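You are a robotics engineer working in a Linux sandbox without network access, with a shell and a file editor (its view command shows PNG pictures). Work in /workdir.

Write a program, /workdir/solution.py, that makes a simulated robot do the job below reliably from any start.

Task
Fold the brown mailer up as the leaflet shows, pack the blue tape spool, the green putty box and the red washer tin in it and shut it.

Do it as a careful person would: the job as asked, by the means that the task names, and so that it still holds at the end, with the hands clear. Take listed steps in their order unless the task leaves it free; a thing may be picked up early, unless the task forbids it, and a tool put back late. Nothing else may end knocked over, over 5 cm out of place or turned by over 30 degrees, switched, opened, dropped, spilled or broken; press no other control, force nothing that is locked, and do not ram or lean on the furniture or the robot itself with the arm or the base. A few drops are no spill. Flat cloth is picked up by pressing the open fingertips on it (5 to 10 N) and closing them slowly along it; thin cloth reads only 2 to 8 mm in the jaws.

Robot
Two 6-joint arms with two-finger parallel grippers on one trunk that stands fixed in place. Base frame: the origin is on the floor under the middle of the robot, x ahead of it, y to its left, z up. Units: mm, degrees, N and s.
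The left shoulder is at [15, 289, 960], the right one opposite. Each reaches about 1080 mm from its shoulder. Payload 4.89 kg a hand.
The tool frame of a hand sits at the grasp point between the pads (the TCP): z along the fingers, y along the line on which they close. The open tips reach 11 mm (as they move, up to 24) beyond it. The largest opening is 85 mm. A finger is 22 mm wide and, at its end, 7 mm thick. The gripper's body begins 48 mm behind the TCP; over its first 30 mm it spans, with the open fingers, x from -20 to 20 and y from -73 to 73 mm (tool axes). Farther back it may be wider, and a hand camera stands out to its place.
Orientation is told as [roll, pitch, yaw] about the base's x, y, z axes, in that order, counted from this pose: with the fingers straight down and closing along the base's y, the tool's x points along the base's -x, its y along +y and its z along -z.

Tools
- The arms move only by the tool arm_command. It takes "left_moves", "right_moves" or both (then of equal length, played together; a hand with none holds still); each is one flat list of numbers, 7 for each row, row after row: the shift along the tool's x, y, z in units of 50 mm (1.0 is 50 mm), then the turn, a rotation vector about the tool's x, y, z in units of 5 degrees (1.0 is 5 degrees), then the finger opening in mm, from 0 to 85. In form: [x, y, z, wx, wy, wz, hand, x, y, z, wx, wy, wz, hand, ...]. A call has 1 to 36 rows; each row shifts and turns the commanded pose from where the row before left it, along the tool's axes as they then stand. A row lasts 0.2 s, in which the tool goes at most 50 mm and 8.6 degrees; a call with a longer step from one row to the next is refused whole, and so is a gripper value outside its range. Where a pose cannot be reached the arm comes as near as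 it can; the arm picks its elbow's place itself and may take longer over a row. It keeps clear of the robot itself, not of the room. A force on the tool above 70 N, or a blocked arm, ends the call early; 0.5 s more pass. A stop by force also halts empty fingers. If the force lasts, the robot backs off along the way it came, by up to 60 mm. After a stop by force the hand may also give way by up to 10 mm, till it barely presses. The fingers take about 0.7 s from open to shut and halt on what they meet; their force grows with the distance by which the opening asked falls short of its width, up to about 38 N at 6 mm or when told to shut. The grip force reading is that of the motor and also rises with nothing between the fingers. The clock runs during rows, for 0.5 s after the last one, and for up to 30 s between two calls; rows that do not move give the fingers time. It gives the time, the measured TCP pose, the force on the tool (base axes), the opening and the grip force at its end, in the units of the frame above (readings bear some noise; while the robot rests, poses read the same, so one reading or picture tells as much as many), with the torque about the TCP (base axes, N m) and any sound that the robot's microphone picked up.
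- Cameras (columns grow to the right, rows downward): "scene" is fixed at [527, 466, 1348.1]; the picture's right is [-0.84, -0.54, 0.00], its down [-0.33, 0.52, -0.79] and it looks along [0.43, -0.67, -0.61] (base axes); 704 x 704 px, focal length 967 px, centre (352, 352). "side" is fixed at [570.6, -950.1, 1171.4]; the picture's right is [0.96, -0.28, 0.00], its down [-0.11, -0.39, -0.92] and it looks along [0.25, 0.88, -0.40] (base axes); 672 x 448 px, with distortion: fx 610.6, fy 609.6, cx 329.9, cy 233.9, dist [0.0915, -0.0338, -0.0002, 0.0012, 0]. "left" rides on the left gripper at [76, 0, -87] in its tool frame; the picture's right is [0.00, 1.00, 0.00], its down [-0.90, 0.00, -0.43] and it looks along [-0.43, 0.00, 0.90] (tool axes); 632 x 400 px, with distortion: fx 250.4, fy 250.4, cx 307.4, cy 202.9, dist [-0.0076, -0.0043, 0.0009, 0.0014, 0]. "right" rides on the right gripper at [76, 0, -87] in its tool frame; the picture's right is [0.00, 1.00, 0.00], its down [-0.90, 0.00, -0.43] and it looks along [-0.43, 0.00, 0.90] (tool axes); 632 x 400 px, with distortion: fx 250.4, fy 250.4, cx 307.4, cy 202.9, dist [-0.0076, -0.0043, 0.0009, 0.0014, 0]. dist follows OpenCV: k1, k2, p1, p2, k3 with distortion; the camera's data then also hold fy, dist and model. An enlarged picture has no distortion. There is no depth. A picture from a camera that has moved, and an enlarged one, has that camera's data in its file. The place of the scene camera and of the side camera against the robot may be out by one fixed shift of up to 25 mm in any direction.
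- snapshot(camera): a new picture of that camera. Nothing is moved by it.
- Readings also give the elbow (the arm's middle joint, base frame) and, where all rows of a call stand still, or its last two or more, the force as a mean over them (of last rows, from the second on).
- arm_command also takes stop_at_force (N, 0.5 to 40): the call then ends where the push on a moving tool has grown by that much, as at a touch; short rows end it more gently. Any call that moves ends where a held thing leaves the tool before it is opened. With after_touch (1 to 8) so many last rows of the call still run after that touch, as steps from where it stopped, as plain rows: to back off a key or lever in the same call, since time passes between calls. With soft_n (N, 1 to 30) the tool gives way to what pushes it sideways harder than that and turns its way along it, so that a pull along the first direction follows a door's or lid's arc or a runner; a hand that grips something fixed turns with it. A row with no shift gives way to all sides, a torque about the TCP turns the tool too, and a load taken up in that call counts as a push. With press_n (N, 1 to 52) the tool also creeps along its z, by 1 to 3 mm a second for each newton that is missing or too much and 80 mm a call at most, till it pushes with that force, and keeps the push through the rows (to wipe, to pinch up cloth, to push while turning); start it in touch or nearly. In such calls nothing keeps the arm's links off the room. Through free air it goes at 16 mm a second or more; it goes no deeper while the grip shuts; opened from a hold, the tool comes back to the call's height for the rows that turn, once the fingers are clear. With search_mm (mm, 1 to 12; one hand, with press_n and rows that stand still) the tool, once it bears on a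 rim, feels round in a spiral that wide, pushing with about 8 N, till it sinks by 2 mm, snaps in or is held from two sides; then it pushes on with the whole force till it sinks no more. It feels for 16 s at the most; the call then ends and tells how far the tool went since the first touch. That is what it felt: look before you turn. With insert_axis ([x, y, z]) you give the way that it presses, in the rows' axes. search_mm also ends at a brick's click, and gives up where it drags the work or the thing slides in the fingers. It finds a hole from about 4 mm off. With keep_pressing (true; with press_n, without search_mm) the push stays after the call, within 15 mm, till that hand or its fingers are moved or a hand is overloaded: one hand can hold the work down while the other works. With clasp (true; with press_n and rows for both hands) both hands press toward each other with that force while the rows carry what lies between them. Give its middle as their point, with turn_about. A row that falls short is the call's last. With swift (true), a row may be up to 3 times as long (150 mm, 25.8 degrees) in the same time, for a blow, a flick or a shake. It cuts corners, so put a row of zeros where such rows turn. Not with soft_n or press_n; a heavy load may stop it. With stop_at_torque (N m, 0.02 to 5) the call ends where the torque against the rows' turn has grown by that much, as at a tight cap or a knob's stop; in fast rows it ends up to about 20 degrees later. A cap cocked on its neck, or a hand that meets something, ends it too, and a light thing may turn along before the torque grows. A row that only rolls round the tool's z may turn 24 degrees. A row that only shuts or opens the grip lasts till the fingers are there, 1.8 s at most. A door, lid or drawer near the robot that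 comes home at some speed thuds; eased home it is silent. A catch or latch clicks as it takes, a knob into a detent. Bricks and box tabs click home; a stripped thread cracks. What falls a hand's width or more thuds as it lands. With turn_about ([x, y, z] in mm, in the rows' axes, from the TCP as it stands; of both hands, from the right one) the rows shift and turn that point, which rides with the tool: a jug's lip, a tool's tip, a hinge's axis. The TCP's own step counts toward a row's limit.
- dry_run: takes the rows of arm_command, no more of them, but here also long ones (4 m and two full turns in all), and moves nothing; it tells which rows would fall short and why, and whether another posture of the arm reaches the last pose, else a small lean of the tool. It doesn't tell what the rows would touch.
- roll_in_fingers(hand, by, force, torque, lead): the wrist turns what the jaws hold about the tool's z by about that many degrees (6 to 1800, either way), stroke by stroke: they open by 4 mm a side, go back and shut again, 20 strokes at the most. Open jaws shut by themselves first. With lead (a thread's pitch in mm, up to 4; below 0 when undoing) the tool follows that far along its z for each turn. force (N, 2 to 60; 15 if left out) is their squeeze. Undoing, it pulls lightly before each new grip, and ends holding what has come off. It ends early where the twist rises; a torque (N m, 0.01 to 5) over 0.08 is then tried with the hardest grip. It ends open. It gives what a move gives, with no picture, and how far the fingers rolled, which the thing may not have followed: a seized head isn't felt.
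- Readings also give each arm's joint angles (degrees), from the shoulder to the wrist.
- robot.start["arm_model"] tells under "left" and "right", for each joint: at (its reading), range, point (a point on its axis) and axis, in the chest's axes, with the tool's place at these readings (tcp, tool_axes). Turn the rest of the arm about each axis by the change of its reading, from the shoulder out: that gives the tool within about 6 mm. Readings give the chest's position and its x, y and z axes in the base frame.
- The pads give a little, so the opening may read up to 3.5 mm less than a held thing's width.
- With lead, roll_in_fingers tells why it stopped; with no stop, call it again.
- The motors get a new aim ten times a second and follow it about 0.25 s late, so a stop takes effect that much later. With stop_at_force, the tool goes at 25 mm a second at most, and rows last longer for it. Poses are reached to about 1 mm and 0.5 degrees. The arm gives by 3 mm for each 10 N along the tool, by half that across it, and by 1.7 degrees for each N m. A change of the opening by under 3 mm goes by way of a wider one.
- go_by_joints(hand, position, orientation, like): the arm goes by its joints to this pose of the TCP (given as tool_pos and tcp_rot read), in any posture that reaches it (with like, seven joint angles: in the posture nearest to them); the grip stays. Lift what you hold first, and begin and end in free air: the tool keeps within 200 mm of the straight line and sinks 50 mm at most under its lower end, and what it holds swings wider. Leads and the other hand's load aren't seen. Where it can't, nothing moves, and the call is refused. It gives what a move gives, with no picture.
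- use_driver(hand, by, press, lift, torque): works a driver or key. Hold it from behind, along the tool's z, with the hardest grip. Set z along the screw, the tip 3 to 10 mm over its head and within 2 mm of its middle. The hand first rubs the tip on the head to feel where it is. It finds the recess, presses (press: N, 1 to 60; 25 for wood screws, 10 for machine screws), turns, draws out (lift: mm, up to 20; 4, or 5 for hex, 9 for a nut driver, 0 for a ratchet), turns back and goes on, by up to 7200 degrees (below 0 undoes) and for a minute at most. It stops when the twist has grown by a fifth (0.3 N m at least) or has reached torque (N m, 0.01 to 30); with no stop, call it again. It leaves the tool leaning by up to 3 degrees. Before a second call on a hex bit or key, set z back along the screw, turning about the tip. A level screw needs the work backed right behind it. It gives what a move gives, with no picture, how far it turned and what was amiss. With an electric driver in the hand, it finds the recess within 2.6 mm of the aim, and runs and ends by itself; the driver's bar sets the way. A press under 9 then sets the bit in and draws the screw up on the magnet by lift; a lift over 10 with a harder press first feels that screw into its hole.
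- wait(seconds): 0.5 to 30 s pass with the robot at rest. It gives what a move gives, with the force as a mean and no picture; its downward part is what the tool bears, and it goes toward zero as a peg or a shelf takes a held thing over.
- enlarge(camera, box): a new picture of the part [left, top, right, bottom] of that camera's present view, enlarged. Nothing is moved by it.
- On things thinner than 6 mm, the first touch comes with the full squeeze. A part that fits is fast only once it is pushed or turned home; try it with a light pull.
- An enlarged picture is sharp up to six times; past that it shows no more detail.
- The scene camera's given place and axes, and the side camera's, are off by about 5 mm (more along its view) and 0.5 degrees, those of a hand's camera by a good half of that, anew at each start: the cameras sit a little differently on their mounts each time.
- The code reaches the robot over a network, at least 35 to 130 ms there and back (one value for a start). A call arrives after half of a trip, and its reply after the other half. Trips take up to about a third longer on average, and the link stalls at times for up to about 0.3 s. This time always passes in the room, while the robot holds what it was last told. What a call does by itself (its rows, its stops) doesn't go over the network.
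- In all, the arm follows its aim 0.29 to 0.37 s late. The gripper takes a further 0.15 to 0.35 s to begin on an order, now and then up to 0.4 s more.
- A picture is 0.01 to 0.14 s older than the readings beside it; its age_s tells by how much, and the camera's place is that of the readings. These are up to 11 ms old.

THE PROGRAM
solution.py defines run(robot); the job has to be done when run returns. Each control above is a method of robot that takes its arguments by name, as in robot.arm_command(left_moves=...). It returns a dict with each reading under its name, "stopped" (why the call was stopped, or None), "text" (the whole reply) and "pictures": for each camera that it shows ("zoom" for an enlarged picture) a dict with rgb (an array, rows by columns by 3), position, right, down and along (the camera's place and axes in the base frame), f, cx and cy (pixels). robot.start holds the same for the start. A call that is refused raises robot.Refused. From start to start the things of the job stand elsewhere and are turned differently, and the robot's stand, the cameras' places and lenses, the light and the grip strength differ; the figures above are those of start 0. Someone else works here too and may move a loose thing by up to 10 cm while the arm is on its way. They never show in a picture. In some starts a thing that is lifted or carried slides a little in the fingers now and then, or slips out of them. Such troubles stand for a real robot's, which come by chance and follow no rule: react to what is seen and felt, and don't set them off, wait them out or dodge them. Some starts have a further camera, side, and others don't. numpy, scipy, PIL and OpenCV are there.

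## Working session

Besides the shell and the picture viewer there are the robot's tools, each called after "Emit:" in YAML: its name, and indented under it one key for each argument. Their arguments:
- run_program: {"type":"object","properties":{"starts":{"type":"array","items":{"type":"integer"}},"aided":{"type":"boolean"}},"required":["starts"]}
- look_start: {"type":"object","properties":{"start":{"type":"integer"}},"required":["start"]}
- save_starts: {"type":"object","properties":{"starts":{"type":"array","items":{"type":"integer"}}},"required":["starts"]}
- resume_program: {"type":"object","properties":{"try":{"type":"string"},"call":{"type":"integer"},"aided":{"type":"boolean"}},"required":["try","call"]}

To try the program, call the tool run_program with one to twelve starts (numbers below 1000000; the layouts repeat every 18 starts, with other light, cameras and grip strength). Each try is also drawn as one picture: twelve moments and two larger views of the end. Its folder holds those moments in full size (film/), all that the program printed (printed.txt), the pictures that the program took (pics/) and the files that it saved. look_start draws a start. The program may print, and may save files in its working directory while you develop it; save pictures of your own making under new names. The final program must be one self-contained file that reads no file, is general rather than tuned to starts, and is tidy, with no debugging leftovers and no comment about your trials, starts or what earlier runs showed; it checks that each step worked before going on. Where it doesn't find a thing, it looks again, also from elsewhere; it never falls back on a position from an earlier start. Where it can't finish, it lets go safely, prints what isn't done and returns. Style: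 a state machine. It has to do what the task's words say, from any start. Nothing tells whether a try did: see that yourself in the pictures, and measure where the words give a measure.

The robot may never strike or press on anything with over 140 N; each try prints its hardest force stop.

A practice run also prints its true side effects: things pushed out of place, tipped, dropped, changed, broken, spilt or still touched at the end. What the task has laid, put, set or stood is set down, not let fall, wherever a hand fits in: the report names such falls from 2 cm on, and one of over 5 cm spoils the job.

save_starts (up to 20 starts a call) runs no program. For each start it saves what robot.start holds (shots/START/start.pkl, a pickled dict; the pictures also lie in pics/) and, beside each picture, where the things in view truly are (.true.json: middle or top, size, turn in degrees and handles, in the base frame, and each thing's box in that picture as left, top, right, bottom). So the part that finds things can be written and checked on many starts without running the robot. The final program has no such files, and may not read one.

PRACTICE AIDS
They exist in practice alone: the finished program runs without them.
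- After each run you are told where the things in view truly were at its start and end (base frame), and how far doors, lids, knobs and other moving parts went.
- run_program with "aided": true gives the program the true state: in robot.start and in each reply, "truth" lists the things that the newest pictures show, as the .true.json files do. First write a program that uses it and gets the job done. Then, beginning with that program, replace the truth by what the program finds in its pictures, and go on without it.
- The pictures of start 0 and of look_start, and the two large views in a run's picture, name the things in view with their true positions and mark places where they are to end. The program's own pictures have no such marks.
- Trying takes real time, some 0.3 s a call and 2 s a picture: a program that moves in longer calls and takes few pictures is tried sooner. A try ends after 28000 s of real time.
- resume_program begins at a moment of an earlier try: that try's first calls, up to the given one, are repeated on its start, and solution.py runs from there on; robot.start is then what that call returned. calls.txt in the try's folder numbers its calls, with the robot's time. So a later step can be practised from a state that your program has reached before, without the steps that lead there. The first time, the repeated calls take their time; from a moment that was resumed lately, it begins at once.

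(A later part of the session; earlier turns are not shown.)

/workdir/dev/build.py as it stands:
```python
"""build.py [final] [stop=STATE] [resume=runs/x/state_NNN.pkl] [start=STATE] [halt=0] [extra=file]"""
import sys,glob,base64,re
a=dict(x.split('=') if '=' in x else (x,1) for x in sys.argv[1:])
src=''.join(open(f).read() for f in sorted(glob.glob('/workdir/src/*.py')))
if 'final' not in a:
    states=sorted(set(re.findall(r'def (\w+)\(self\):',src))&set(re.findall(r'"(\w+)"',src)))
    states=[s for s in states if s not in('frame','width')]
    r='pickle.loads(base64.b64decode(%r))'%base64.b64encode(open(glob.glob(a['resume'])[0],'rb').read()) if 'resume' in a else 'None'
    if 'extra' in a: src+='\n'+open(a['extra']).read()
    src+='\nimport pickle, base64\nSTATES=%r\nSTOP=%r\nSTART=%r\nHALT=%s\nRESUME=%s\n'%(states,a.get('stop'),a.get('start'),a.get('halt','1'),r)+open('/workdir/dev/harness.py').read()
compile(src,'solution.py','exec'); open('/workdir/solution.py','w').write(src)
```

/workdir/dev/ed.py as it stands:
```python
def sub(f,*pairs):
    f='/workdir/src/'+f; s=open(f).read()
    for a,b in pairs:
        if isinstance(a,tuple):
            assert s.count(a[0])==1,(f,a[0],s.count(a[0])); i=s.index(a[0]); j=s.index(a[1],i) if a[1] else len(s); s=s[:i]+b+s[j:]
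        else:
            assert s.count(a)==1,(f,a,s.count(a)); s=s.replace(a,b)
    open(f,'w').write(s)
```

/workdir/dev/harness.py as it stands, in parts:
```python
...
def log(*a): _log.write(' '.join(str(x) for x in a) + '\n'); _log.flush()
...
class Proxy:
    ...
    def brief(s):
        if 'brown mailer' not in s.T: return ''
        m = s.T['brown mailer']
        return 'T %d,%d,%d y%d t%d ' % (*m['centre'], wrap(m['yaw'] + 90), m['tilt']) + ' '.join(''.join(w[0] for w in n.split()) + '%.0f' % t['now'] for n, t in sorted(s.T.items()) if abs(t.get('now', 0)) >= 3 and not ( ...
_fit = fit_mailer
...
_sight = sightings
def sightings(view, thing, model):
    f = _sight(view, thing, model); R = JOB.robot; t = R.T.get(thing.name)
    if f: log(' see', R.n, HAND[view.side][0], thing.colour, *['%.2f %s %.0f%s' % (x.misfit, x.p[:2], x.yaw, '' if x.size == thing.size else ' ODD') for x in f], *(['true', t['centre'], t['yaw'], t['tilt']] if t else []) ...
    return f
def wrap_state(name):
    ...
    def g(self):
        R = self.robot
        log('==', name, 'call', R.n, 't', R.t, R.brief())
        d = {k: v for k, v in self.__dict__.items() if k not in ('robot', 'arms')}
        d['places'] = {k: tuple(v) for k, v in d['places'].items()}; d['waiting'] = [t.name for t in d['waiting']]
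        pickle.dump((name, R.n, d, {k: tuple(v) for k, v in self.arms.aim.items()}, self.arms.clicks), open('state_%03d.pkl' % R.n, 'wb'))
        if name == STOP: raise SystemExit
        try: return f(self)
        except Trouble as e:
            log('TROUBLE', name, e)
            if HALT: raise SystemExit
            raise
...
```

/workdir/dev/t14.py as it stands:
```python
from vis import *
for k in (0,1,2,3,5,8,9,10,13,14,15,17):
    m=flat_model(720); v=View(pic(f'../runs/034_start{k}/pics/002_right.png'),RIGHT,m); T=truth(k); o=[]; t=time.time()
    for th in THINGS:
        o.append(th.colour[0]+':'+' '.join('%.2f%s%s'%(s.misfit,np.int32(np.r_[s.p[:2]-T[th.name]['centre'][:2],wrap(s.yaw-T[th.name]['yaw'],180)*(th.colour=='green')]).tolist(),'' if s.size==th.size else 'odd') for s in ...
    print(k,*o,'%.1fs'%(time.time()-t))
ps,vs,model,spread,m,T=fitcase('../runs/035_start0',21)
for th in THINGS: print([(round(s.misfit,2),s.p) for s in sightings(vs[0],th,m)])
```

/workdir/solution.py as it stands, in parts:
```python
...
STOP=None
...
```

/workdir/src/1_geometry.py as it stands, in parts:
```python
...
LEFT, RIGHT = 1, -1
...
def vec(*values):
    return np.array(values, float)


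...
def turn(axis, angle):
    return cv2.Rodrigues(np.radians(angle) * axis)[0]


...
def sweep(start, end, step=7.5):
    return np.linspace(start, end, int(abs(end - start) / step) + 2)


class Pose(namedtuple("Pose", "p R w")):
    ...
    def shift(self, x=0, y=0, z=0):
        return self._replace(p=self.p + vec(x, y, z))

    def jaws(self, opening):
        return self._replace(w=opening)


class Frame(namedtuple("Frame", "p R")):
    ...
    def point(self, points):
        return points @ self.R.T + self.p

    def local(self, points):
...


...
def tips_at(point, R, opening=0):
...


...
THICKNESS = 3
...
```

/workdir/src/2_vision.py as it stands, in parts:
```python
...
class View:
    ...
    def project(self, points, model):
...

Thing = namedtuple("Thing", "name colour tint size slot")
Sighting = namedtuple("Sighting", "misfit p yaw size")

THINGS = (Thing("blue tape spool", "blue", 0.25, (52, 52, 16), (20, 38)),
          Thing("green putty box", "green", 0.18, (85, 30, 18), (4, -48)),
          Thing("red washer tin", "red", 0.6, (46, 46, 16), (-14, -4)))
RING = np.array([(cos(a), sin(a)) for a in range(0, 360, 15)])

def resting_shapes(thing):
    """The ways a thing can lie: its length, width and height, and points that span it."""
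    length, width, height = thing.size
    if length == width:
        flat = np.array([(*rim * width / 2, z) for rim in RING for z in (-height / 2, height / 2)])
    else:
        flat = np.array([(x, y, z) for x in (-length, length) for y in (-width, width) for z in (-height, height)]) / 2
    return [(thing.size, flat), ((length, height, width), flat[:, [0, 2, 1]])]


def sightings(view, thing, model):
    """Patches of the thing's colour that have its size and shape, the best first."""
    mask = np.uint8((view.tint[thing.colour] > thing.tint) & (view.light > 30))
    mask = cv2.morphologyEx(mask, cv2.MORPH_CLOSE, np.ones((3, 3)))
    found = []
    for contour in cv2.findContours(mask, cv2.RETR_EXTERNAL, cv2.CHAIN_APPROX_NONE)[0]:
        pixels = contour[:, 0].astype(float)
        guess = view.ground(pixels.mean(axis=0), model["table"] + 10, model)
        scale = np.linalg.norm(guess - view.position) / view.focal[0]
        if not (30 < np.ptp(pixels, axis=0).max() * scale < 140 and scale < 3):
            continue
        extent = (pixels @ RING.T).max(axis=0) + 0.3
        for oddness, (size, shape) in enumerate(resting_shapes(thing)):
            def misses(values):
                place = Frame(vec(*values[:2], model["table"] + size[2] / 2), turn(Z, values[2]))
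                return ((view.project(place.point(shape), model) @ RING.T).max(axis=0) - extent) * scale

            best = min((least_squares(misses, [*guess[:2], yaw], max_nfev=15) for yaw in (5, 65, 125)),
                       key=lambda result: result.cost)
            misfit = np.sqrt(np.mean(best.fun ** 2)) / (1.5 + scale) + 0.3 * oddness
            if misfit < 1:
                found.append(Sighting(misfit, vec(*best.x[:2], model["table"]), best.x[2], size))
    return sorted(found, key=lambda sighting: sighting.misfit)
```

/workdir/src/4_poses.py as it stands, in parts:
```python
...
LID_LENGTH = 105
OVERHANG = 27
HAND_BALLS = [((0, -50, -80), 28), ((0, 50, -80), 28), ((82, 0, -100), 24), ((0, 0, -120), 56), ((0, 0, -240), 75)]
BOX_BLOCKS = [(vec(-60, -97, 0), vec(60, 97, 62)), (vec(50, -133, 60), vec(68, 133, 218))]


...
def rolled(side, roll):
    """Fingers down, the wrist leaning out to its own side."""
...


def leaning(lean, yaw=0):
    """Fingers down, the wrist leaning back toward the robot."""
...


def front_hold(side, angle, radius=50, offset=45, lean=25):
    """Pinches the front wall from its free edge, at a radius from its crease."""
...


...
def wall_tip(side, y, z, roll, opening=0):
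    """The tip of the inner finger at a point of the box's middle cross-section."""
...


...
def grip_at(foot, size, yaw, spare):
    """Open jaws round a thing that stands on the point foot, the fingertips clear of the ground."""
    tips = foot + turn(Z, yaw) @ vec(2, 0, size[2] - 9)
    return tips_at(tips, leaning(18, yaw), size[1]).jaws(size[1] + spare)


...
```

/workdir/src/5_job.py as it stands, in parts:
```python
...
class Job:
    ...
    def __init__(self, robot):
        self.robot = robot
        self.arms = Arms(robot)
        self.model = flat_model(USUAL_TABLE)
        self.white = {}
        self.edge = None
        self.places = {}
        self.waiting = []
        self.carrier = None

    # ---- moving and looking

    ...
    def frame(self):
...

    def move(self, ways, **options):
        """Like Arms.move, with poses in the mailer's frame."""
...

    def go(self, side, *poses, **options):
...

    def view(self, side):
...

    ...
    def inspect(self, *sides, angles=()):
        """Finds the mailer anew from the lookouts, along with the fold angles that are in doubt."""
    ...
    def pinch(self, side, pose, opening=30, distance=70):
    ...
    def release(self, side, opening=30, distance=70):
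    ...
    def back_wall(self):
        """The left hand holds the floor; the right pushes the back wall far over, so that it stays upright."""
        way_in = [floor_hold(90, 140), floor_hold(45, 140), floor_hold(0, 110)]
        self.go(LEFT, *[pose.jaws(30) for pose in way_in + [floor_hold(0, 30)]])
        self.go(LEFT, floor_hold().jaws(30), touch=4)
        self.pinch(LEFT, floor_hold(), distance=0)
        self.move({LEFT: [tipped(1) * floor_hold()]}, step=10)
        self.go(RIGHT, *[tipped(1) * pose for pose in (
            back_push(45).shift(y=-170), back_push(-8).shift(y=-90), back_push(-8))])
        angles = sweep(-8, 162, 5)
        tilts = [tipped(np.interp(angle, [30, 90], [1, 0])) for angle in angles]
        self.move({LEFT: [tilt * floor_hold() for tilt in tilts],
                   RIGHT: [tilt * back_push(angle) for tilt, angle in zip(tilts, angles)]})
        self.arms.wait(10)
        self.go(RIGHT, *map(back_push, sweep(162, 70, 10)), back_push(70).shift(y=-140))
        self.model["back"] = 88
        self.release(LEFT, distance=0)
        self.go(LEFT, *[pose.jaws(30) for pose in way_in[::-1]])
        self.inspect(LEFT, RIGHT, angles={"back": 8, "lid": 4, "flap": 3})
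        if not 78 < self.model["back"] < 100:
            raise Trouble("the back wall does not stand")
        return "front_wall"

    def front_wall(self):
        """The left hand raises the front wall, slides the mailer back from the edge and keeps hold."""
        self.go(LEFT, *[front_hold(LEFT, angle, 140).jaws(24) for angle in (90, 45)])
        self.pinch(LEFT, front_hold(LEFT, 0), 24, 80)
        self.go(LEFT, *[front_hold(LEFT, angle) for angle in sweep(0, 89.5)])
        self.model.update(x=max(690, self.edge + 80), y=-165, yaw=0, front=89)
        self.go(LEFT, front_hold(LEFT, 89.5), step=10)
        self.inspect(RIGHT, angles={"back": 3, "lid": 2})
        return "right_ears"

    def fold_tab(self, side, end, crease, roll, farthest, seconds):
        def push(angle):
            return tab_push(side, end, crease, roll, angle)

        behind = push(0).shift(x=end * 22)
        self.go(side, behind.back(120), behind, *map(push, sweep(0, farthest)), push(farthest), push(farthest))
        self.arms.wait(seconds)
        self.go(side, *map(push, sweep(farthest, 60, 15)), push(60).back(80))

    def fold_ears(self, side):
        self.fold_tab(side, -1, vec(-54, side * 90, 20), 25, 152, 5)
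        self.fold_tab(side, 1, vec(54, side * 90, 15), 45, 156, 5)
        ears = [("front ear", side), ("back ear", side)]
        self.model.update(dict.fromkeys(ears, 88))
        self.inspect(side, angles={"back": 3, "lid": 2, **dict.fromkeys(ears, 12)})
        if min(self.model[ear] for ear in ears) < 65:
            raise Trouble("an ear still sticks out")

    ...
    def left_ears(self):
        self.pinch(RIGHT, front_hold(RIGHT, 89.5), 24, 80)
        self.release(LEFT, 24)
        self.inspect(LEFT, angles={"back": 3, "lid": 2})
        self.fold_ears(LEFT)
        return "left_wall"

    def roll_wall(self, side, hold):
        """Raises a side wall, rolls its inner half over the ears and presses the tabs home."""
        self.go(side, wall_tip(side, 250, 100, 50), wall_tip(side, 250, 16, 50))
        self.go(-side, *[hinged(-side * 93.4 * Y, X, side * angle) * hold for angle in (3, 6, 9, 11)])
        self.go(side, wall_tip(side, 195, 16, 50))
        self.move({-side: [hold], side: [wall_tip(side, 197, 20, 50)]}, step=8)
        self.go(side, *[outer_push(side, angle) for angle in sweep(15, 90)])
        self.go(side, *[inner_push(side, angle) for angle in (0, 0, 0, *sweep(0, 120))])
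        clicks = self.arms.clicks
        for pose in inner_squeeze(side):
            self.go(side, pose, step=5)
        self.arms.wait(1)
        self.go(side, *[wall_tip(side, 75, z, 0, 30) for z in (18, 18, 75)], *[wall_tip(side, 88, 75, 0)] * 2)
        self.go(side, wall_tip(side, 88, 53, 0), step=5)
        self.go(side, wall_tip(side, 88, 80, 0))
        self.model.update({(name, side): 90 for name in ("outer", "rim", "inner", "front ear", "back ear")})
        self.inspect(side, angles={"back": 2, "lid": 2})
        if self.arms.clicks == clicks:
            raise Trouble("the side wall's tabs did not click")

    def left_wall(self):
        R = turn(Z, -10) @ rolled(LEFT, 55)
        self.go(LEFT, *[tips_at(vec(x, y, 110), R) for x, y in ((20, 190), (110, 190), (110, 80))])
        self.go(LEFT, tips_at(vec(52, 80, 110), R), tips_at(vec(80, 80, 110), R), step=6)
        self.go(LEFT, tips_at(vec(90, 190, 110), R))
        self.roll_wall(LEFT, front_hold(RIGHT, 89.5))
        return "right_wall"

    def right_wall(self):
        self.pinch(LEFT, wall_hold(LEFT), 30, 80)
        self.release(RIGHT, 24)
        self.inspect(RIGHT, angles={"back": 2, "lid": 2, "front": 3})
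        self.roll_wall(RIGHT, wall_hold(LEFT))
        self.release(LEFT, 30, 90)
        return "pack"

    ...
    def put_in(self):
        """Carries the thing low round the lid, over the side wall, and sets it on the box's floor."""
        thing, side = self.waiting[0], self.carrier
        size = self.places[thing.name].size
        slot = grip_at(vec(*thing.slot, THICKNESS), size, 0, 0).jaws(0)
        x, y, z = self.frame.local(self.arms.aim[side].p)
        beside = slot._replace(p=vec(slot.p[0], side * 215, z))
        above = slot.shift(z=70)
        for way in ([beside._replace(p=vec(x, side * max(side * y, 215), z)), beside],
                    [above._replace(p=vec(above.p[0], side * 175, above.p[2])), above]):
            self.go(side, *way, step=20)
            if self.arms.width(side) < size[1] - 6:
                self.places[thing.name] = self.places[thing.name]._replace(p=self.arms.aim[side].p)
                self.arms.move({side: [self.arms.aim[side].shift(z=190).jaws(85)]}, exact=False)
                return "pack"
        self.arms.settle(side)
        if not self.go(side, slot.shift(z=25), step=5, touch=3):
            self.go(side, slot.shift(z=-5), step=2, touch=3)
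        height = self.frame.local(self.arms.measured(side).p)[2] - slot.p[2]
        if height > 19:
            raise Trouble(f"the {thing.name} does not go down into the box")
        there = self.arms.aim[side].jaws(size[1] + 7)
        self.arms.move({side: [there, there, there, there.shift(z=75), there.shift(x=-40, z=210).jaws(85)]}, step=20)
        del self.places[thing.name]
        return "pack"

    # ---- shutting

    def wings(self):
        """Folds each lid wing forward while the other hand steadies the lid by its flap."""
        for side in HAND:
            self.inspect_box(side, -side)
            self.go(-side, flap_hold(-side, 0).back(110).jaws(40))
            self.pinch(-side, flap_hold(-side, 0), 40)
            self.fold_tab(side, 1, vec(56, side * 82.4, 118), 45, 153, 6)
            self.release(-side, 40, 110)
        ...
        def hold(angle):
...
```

View /workdir/m.png

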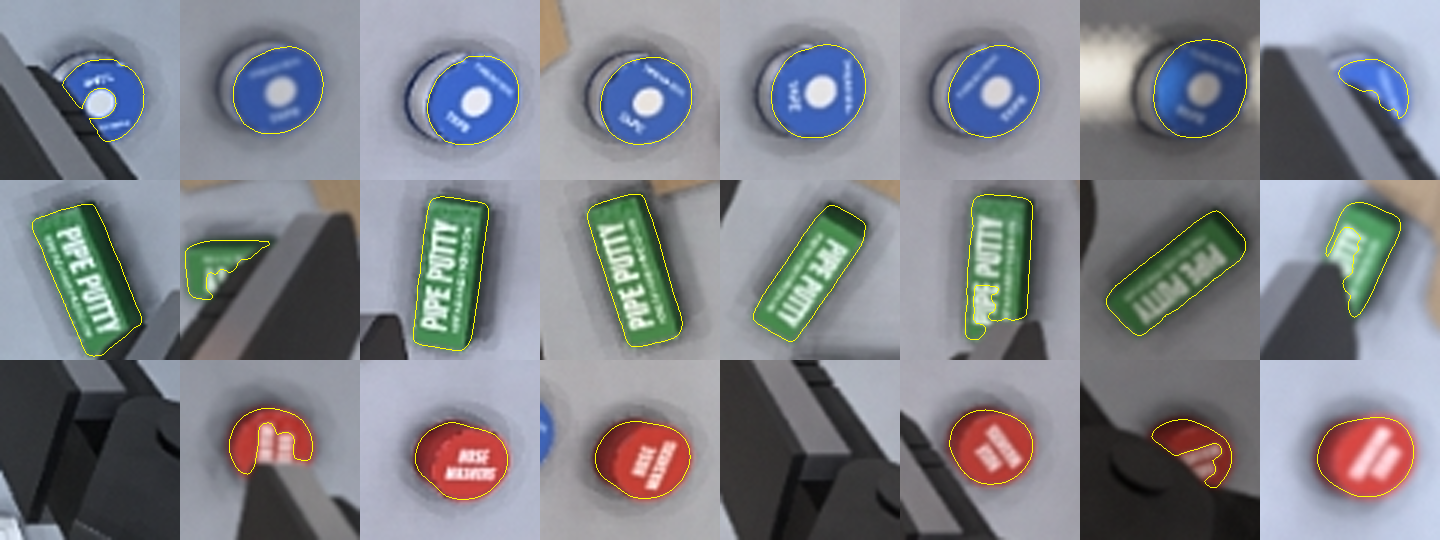

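```bash
cd /workdir/dev; python3 - <<'E'
from ed import sub
sub('2_vision.py',('"red", 0.6,','"red", 0.5,'),
(('def resting_shapes','def sightings'),'''def resting_shapes(thing):
    """The ways a thing can show: how unusual that is, its size as it lies, and points that span its colour."""
    length, width, height = thing.size
    if length == width:
        flat = np.array([(*rim * width / 2, z) for z in (-height / 2, height / 2) for rim in RING])
    else:
        flat = np.array([(x, y, z) for z in (-height, height) for x in (-length, length) for y in (-width, width)]) / 2
    shapes = [(0, thing.size, flat), (0.3, (length, height, width), flat[:, [0, 2, 1]])]
    if thing.pale_rim:
        shapes.append((0, thing.size, flat[flat[:, 2] > 0]))
    return shapes


'''),
('"name colour tint size slot"','"name colour tint pale_rim size slot"'),('"blue", 0.25, (','"blue", 0.25, True, ('),('"green", 0.18, (','"green", 0.18, False, ('),('"red", 0.5, (','"red", 0.5, False, ('),
("for oddness, (size, shape) in enumerate(resting_shapes(thing)):","for oddness, size, shape in resting_shapes(thing):"),
("                return ((view.project(place.point(shape), model) @ RING.T).max(axis=0) - extent) * scale\n","                miss = (view.project(place.point(shape), model) @ RING.T).max(axis=0) - extent\n                return (miss - np.clip(miss.mean(), -0.8, 0.8)) * scale\n"),
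("/ (1.5 + scale) + 0.3 * oddness","/ (1.5 + scale) + oddness"))
E
python3 t14.py; cd ..; python3 dev/build.py resume=runs/035_start0/state_041.pkl; sed -i "s/for t in d\['waiting'\]\]/for t in d.get('waiting',[])]/" dev/harness.py
```

```text
0 b:0.89[0, 2, 0] g:0.51[2, -3, -1] 0.68[0, 0, 0]odd r: 0.2s
1 b: g: r:0.26[-5, 0, 0] 0.66[-10, -13, 0]odd 0.2s
2 b:0.12[-3, -3, 0] g: r:0.69[-6, -1, 0] 0.90[-11, -7, 0]odd 0.4s
3 b:0.78[-1, 2, 0] g: r:0.23[2, 0, 0] 0.82[-7, -4, 0]odd 0.3s
5 b:0.16[2, 4, 0] g:0.16[0, 0, 1] 0.96[-2, 1, 2]odd r:0.22[3, 5, 0] 0.92[-4, -10, 0]odd 0.3s
8 b:0.13[1, 2, 0] 0.84[4, 8, 0] g:0.28[0, 1, 0] 0.88[-2, 2, 2]odd r:0.22[3, 6, 0] 0.79[-3, -9, 0]odd 0.3s
9 b:0.13[0, 1, 0] g:0.30[0, 0, -1] 0.53[-2, 1, -1]odd r: 0.2s
10 b:0.13[2, -4, 0] 0.90[6, 0, 0] g: r:0.28[5, -2, 0] 0.3s
13 b:0.13[0, -3, 0] 0.84[0, 2, 0] 0.90[-1, -13, 0]odd g:0.29[0, 0, 0] r: 0.2s
14 b:0.10[-2, -7, 0] g:0.99[-3, 2, -1] r:0.20[-3, -2, 0] 0.68[-10, -12, 0]odd 0.3s
15 b:0.13[-2, 7, 0] g:0.23[0, 2, -1] r: 0.3s
17 b: g: r:0.24[1, 7, 0] 0.61[0, -7, 0]odd 0.3s
[(np.float64(0.13), array([920.4,  18.3, 720.8])), (np.float64(0.65), array([925.4,  15.7, 720.8])), (np.float64(0.76), array([911.6,  23. , 720.8]))]
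[]
[(np.float64(0.23), array([1038.9,   27.1,  720.8])), (np.float64(0.86), array([1022.3,   32.5,  720.8]))]
```

Emit:
resume_program:
  try: "035_start0"
  call: 41
  aided: true

```text
start 0: the program ran to its end; ended at 576 s after 244 calls; force stops 0; side effects: none; picture: runs/037_start0/film.png
truly, at the start (base frame, mm): brown mailer middle [720.0, -198.0, 721.0], turned -85.0 degrees; blue tape spool middle [920.0, 23.0, 728.0], turned -78.0 degrees; brown mailer inside top [724.0, -198.0, 723.0], turned -85.0 degrees; green putty box middle [873.0, -464.0, 729.0], turned 18.0 degrees; red washer tin middle [1035.0, 33.0, 728.0], turned 89.0 degrees; brown mailer right front ear middle [648.0, -319.0, 721.0], turned to -0.0 degrees (shut 90.0, open 0.0); brown mailer right inner wall middle [736.0, -384.0, 721.0], turned to 0.0 degrees (shut 90.0, open 0.0); brown mailer right wall top middle [733.0, -353.0, 721.0], turned to 0.0 degrees (shut 90.0, open 0.0); brown mailer right outer wall middle [731.0, -320.0, 721.0], turned to -0.0 degrees (shut 90.0, open 0.0); brown mailer left inner wall middle [704.0, -13.0, 721.0], turned to 0.0 degrees (shut 90.0, open 0.0); brown mailer front wall middle [638.0, -206.0, 721.0], turned to -0.0 degrees (shut 90.0, open 0.0); brown mailer left front ear middle [629.0, -92.0, 721.0], turned to -0.0 degrees (shut 90.0, open 0.0); brown mailer left wall top middle [707.0, -44.0, 721.0], turned to 0.0 degrees (shut 90.0, open 0.0); brown mailer left outer wall middle [709.0, -76.0, 721.0], turned to -0.0 degrees (shut 90.0, open 0.0); brown mailer right back ear middle [811.0, -305.0, 721.0], turned to 0.0 degrees (shut 90.0, open 0.0); yellow screen middle [787.0, 305.0, 741.0], turned -90.0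 degrees
truly, at the end (base frame, mm): brown mailer middle [692.0, -168.0, 721.0], turned -92.0 degrees; blue tape spool middle [714.0, -131.0, 731.0], turned -54.0 degrees; brown mailer inside top [696.0, -168.0, 723.0], turned -92.0 degrees; green putty box middle [696.0, -218.0, 732.0], turned -1.0 degrees; red washer tin middle [674.0, -173.0, 731.0], turned 112.0 degrees; brown mailer left wall top middle [695.0, -78.0, 780.0], turned to 83.1 degrees (shut 90.0, open 0.0); brown mailer right wall top middle [690.0, -258.0, 780.0], turned to 85.6 degrees (shut 90.0, open 0.0); brown mailer left outer wall middle [695.0, -74.0, 751.0], turned to 89.5 degrees (shut 90.0, open 0.0); brown mailer right outer wall middle [690.0, -261.0, 751.0], turned to 89.5 degrees (shut 90.0, open 0.0); brown mailer left lid wing middle [695.0, -86.0, 757.0], turned to 90.7 degrees (shut 90.0, open 0.0); brown mailer right lid wing middle [690.0, -250.0, 757.0], turned to 90.5 degrees (shut 90.0, open 0.0); brown mailer left front ear middle [661.0, -77.0, 752.0], turned to 89.4 degrees (shut 90.0, open 0.0); brown mailer right front ear middle [656.0, -257.0, 752.0], turned to 89.7 degrees (shut 90.0, open 0.0); brown mailer left inner wall middle [695.0, -81.0, 752.0], turned to 96.1 degrees (shut 90.0, open 0.0); brown mailer right inner wall middle [690.0, -254.0, 752.0], turned to 93.7 degrees (shut 90.0, open 0.0); brown mailer right back ear middle [719.0, -259.0, 749.0], turned to 89.5 degrees (shut 90.0, open 0.0)
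truly, parts that move: brown mailer right front ear turns from 90 (shut) to 0 (open) degrees: -0 at the start, -0 to 152.9 on the way, 89.7 at the end; brown mailer right inner wall turns from 90 (shut) to 0 (open) degrees: 0 at the start, 0 to 109.7 on the way, 93.7 at the end; brown mailer right wall top turns from 90 (shut) to 0 (open) degrees: 0 at the start, 0 to 93.2 on the way, 85.6 at the end; brown mailer right outer wall turns from 90 (shut) to 0 (open) degrees: -0 at the start, -0 to 90.4 on the way, 89.5 at the end; brown mailer left inner wall turns from 90 (shut) to 0 (open) degrees: 0 at the start, 0 to 109.3 on the way, 96.1 at the end; brown mailer front wall turns from 90 (shut) to 0 (open) degrees: -0 at the start, -0.6 to 89.2 on the way, 83.2 at the end; brown mailer left front ear turns from 90 (shut) to 0 (open) degrees: -0 at the start, -0 to 151.2 on the way, 89.4 at the end; brown mailer left wall top turns from 90 (shut) to 0 (open) degrees: 0 at the start, 0 to 99.3 on the way, 83.1 at the end
```

```bash
cd /workdir; cat > dev/s.sh <<'E'
#!/bin/bash
# summary of a run's log
grep -E "^(==| fit|TROUBLE|Trace|[A-Za-z]*Error)|!" $1/log.txt | sed -E 's/stopped in row ([0-9]+) \([a-z ]*\): the force on the tool changed.*/touch/; s/ (lbe|lfe|rbe|rfe)(8[89]|9[01])//g' | cut -c1-${2:-150}
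E
chmod +x dev/s.sh; dev/s.sh runs/037_start0 | grep -v "^ fit.*q0.[5-9].*err \[ *-\?[01]\.[0-9]* *-\?[01]\."; grep "^ see" runs/037_start0/log.txt | cut -c1-130 | awk '{print $1,$2,$3,$4,$5,$6,$7,$8,$9,"..",$(NF-4),$(NF-3),$(NF-1),$NF}' | tail -22
```

```text
== back_wall call 41 t 74.0 T 649,-148,721 y0 t0 
== front_wall call 54 t 122.8 T 649,-151,721 y0 t0 bw89 lbe-22 rbe-18
== right_ears call 61 t 138.8 T 702,-163,721 y0 t0 bw83 fw89 lbe-22 rbe-18
== left_ears call 69 t 171.9 T 702,-163,721 y0 t0 bw78 fw89 lbe-21 rbe84
== left_wall call 82 t 217.2 T 703,-163,722 y0 t0 bw83 fw89 rbe83
  . 102 l[703,-78,805] F[-3,0,14] w0.2 T 703,-165,722 y0 t0 bw87 fw89 liw97 lwt82 rbe83 ! heard: click, click
== right_wall call 105 t 260.3 T 703,-165,722 y0 t1 bw87 fw88 liw97 lwt83 rbe83
  . 123 r[704,-253,766] F[1,-2,-1] w11.3 T 704,-164,723 y0 t1 bw87 fw85 liw97 lwt83 riw108 rwt70 ! stopped in row 1 (right hand): the held thing left 
  . 128 r[703,-251,805] F[-5,0,15] w0.1 T 704,-164,722 y-1 t1 bw87 fw85 liw97 lwt83 riw94 rwt87 ! heard: click, click
 fit 131 r q0.64 x=701.5 y=-165.0 yaw=-0.9 back=84.1 lid=3.1 err [-2.5 -0.   0.1]
== pack call 132 t 314.3 T 704,-165,721 y-1 t0 bw87 fw84 liw96 lwt83 riw94 rwt86
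== pick call 138 t 322.9 T 704,-165,721 y-1 t0 bw87 fw84 liw96 lwt83 riw94 rwt86
== put_in call 147 t 333.6 T 704,-165,721 y-1 t0 bw87 fw84 liw96 lwt83 riw94 rwt86
  . 151 l[720,-126,763] F[-1,0,0] w52.2 T 704,-164,721 y-1 t0 bw87 fw84 liw96 lwt83 riw94 rwt86 ! touch
== pack call 152 t 348.8 T 704,-163,721 y-1 t0 bw87 fw84 liw96 lwt83 riw94 rwt86
== pick call 158 t 355.2 T 704,-163,721 y-1 t0 bw87 fw84 liw96 lwt83 riw94 rwt86
== put_in call 167 t 367.3 T 704,-163,721 y-1 t0 bw87 fw84 liw96 lwt83 riw94 rwt86
  . 171 r[703,-212,765] F[0,1,1] w30.0 T 704,-163,721 y-1 t0 bw87 fw84 liw96 lwt83 riw94 rwt86 ! touch
== pack call 172 t 383.1 T 703,-167,721 y0 t0 bw87 fw84 liw96 lwt83 riw94 rwt86
== pick call 178 t 391.3 T 703,-167,721 y0 t0 bw87 fw84 liw96 lwt83 riw94 rwt86
  . 210 l[1030,34,761] F[1,1,0] w0.0 T 703,-167,721 y0 t0 bw87 fw84 liw96 lwt83 riw94 rwt86 ! touch
== pick call 213 t 410.6 T 703,-167,721 y0 t0 bw87 fw84 liw96 lwt83 riw94 rwt86
== put_in call 222 t 421.6 T 703,-167,721 y0 t0 bw87 fw84 liw96 lwt83 riw94 rwt86
  . 226 l[683,-172,765] F[0,1,1] w46.4 T 703,-167,721 y0 t0 bw87 fw84 liw96 lwt83 riw94 rwt86 ! touch
== pack call 227 t 437.1 T 703,-167,721 y0 t0 bw87 fw84 liw96 lwt83 riw94 rwt86
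== wings call 233 t 444.9 T 703,-167,721 y0 t0 bw87 fw84 liw96 lwt83 riw94 rwt86
== flap call 256 t 506.6 T 693,-166,721 y-1 t0 bw87 fw84 liw96 llw91 lwt83 riw94 rlw91 rwt86
== shut call 267 t 535.2 T 692,-167,722 y-2 t0 bw87 fw83 liw97 llw91 lwt83 riw94 rlw90 rwt86 tf53
 fit 285 lr q0.89 x=689.4 y=-168.7 yaw=-1.6 front=86.7 back=87.9 lid=89.3 err [-2.6 -0.7  0.4]
== end 285 576.2 T 692,-168,721 y-2 t0 bw91 fw83 liw96 llw91 lwt83 l90 riw94 rlw90 rwt86 tf89 edge 620.0 table 720.7727359362374 mounts [ 2.2  0.7  2.
see 141 l red 0.20 [1036.9 31.8] 125 0.65 .. [1035.0, 33.0, 89.0 0
see 144 l blue 0.12 [918.2 23.1] 6 true .. [920.0, 23.0, -78.0 0
see 158 r blue 0.20 [ 726.2 -127.4] 69 .. [725.0, -127.0, -53.0 0
see 158 r green 0.32 [ 873.7 -465.8] 17 .. [873.0, -464.0, 18.0 0
see 161 l blue 0.83 [ 726.3 -131.5] 56 .. [725.0, -127.0, -53.0 0
see 161 r green 0.23 [ 873.1 -465.4] 18 .. [873.0, -464.0, 18.0 0
see 164 r green 0.29 [ 872.2 -465.4] 18 .. [873.0, -464.0, 18.0 0
see 178 r blue 0.18 [ 725.5 -130.5] -80 .. [724.0, -129.0, -53.0 0
see 178 r green 0.20 [ 707.5 -215.7] 181 .. [707.0, -214.0, 0.0 0
see 181 l blue 0.81 [ 724.2 -134.6] 80 .. [724.0, -129.0, -53.0 0
see 181 r blue 0.19 [ 725.4 -128.5] 119 .. [724.0, -129.0, -53.0 0
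see 181 l green 0.51 [ 706.7 -219.7] 177 .. [707.0, -214.0, 0.0 0
see 181 l red 0.22 [1036.7 31.4] -17 0.60 .. [1035.0, 33.0, 89.0 0
see 208 l red 0.31 [1034.3 32.5] 121 true .. [1035.0, 33.0, 89.0 0
see 216 l blue 0.94 [ 724.5 -135.2] 129 .. [724.0, -129.0, -53.0 0
see 216 r blue 0.19 [ 726. -128.3] -1 .. [724.0, -129.0, -53.0 0
see 216 l green 0.49 [ 706.4 -220.3] -2 .. [707.0, -214.0, 0.0 0
see 216 l red 0.20 [858.5 104.8] 8 true .. [857.0, 106.0, 89.0 0
see 219 l red 0.23 [857. 105.1] -1 true .. [857.0, 106.0, 89.0 0
see 233 r blue 0.23 [ 725.2 -130.6] 25 .. [724.0, -129.0, -53.0 0
see 233 r green 0.20 [ 707.8 -216.2] 181 .. [707.0, -215.0, 0.0 0
see 233 r red 0.42 [ 685.8 -173.1] 29 .. [685.0, -172.0, 112.0 0
```

View /workdir/runs/037_start0/film.png

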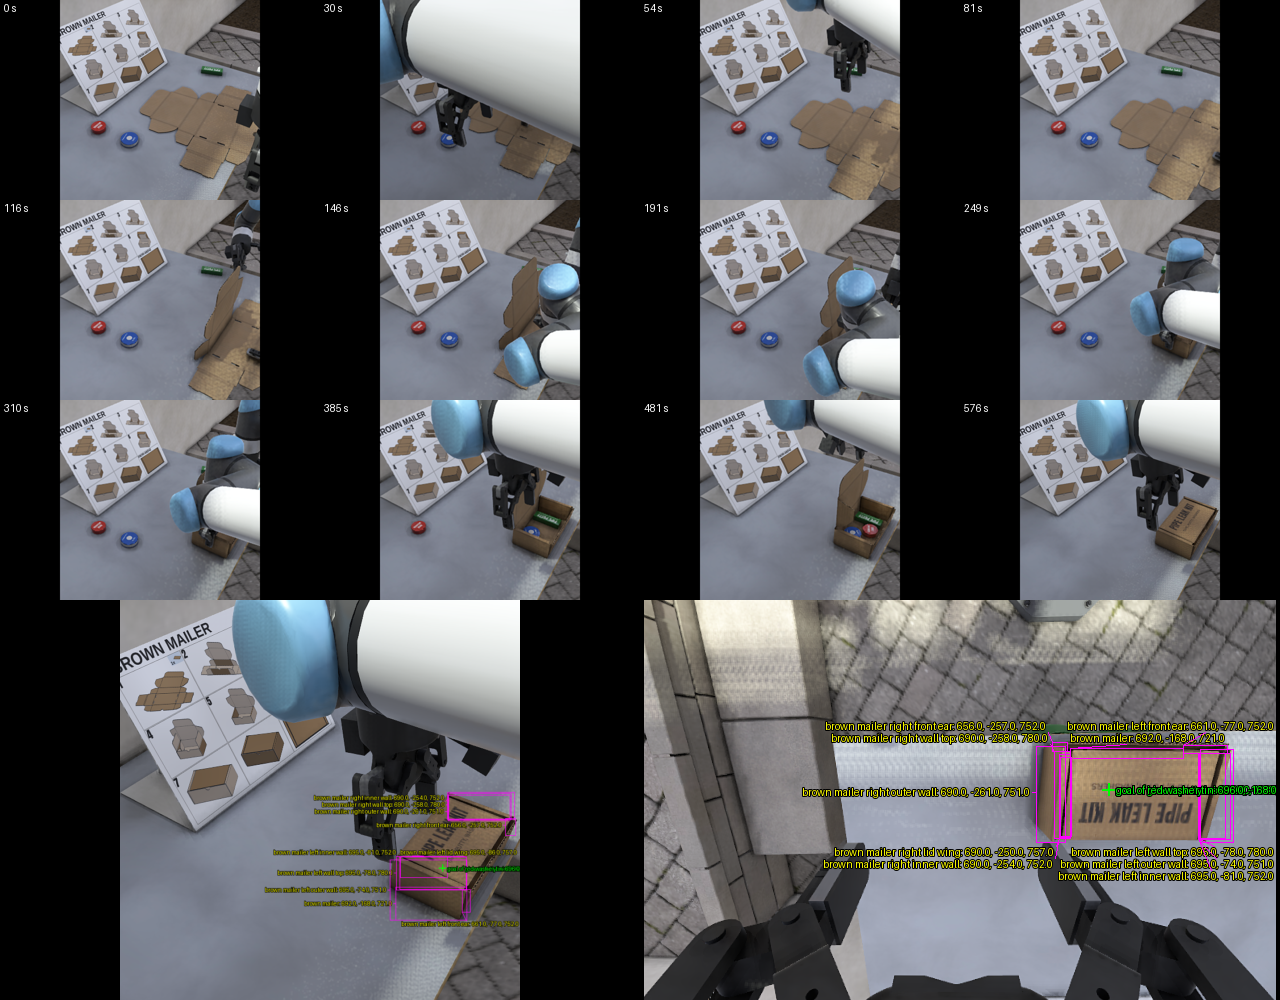

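```bash
cd /workdir/dev; python3 - <<'E'
from ed import sub
sub('2_vision.py',('"name colour tint pale_rim size slot"','"name colour tint pale_rim size slot aside"'),
("(52, 52, 16), (20, 38))","(52, 52, 16), (21, 17), 29)"),("(85, 30, 18), (4, -48))","(85, 30, 18), (3, -28), -28)"),("(46, 46, 16), (-14, -4))","(46, 46, 16), (-18, 1), 0)"))
sub('5_job.py',
("        self.carrier = None\n","        self.carrier = None\n        self.holder = None\n"),
(('    def front_wall(self):','    def fold_tab'),'''    def hand_over(self, side):
        if self.holder:
            self.release(self.holder, 24)
        self.holder = side

    def hold_front(self, side):
        """Has this hand hold the front wall upright, taking it over from the other hand if that has it."""
        if self.holder == side:
            return
        angle = self.model["front"]
        if not self.holder:
            self.go(side, *[front_hold(side, way, 140).jaws(24) for way in (90, (90 + angle) / 2)])
        self.pinch(side, front_hold(side, angle), 24, 80)
        self.go(side, *[front_hold(side, way) for way in sweep(angle, UPRIGHT)])
        self.model["front"] = UPRIGHT
        self.hand_over(side)

    def front_wall(self):
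        """The left hand raises the front wall, slides the mailer back from the edge and keeps hold."""
        self.hold_front(LEFT)
        self.model.update(x=max(690, self.edge + 80), y=-165, yaw=0)
        self.go(LEFT, front_hold(LEFT, UPRIGHT), step=10)
        return "right_ears"

'''),
('''    def fold_ears(self, side):
''','''    def fold_ears(self, side):
        self.hold_front(-side)
        self.inspect(side, angles={"back": 4, "lid": 2})
'''),
('''        self.pinch(RIGHT, front_hold(RIGHT, 89.5), 24, 80)
        self.release(LEFT, 24)
        self.inspect(LEFT, angles={"back": 3, "lid": 2})
''',''),
("self.roll_wall(LEFT, front_hold(RIGHT, 89.5))","self.roll_wall(LEFT, front_hold(RIGHT, UPRIGHT))"),
("        R = turn(Z, -10) @ rolled(LEFT, 55)\n","        self.hold_front(RIGHT)\n        R = turn(Z, -10) @ rolled(LEFT, 55)\n"),
('''        self.release(RIGHT, 24)
        self.inspect(RIGHT''','''        self.hand_over(LEFT)
        self.inspect(RIGHT'''),
('''        self.release(LEFT, 30, 90)
        return "pack"''','''        self.hand_over(None)
        return "pack"'''),
("*[wall_tip(side, 88, 75, 0)] * 2)","*[wall_tip(side, 87.5, 75, 0)] * 2)"),("wall_tip(side, 88, 53, 0)","wall_tip(side, 87.5, 53, 0)"),("wall_tip(side, 88, 80, 0)","wall_tip(side, 87.5, 80, 0)"),
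("sweep(-8, 162, 5)","sweep(-8, 165, 5)"),("sweep(162, 70, 10)","sweep(165, 70, 10)"),
(('        there = self.arms.aim[side].jaws(size[1] + 7)','    # ---- shutting'),'''        there = self.arms.aim[side].jaws(size[1] + 7)
        self.arms.move({side: [there, there, there, there.shift(z=size[2] + 8)]}, step=15)
        if thing.aside and height < 6:
            behind = tips_at(vec(*thing.slot, THICKNESS + 8), leaning(LEAN)).shift(y=-np.sign(thing.aside) * (size[1] / 2 + 19))
            self.go(side, *[behind.shift(z=25)] * 4)
            if not self.go(side, behind, step=4, touch=3):
                self.go(side, behind.shift(y=thing.aside + np.sign(thing.aside) * 7), step=4)
                self.go(side, behind.shift(y=thing.aside))
        there = self.arms.aim[side]
        self.arms.move({side: [there.shift(z=70), there.shift(x=-40, z=200)]})
        del self.places[thing.name]
        return "pack"

'''))
sub('4_poses.py',("OVERHANG = 27\n","OVERHANG = 27\nUPRIGHT = 89.5\nLEAN = 18\n"),("leaning(18, yaw)","leaning(LEAN, yaw)"))
s=open('harness.py').read()
s=s.replace("""for n, t in sorted(s.T.items()) if abs(t.get('now', 0)) >= 3 and not ('wall' in n and n[0] in 'lr' and abs(t['now'] - 90) < 2))""","""for n, t in sorted(s.T.items()) if abs(t.get('now', 0)) >= 3 and not (n[:4] in ('left', 'righ') and abs(t['now'] - 90) < 4))""")
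s=s.replace("        if name == STOP","        if name in ('pack', 'done') and R.T: log(' items', *[(t.colour, np.int32(np.round(self.frame.local(vec(*R.T[t.name]['centre'])))).tolist(), R.T[t.name]['tilt']) for t in THINGS if t.name in R.T])\n        if name == STOP")
open('harness.py','w').write(s)
E
cd ..; python3 dev/build.py
```

```text
(no output)
```

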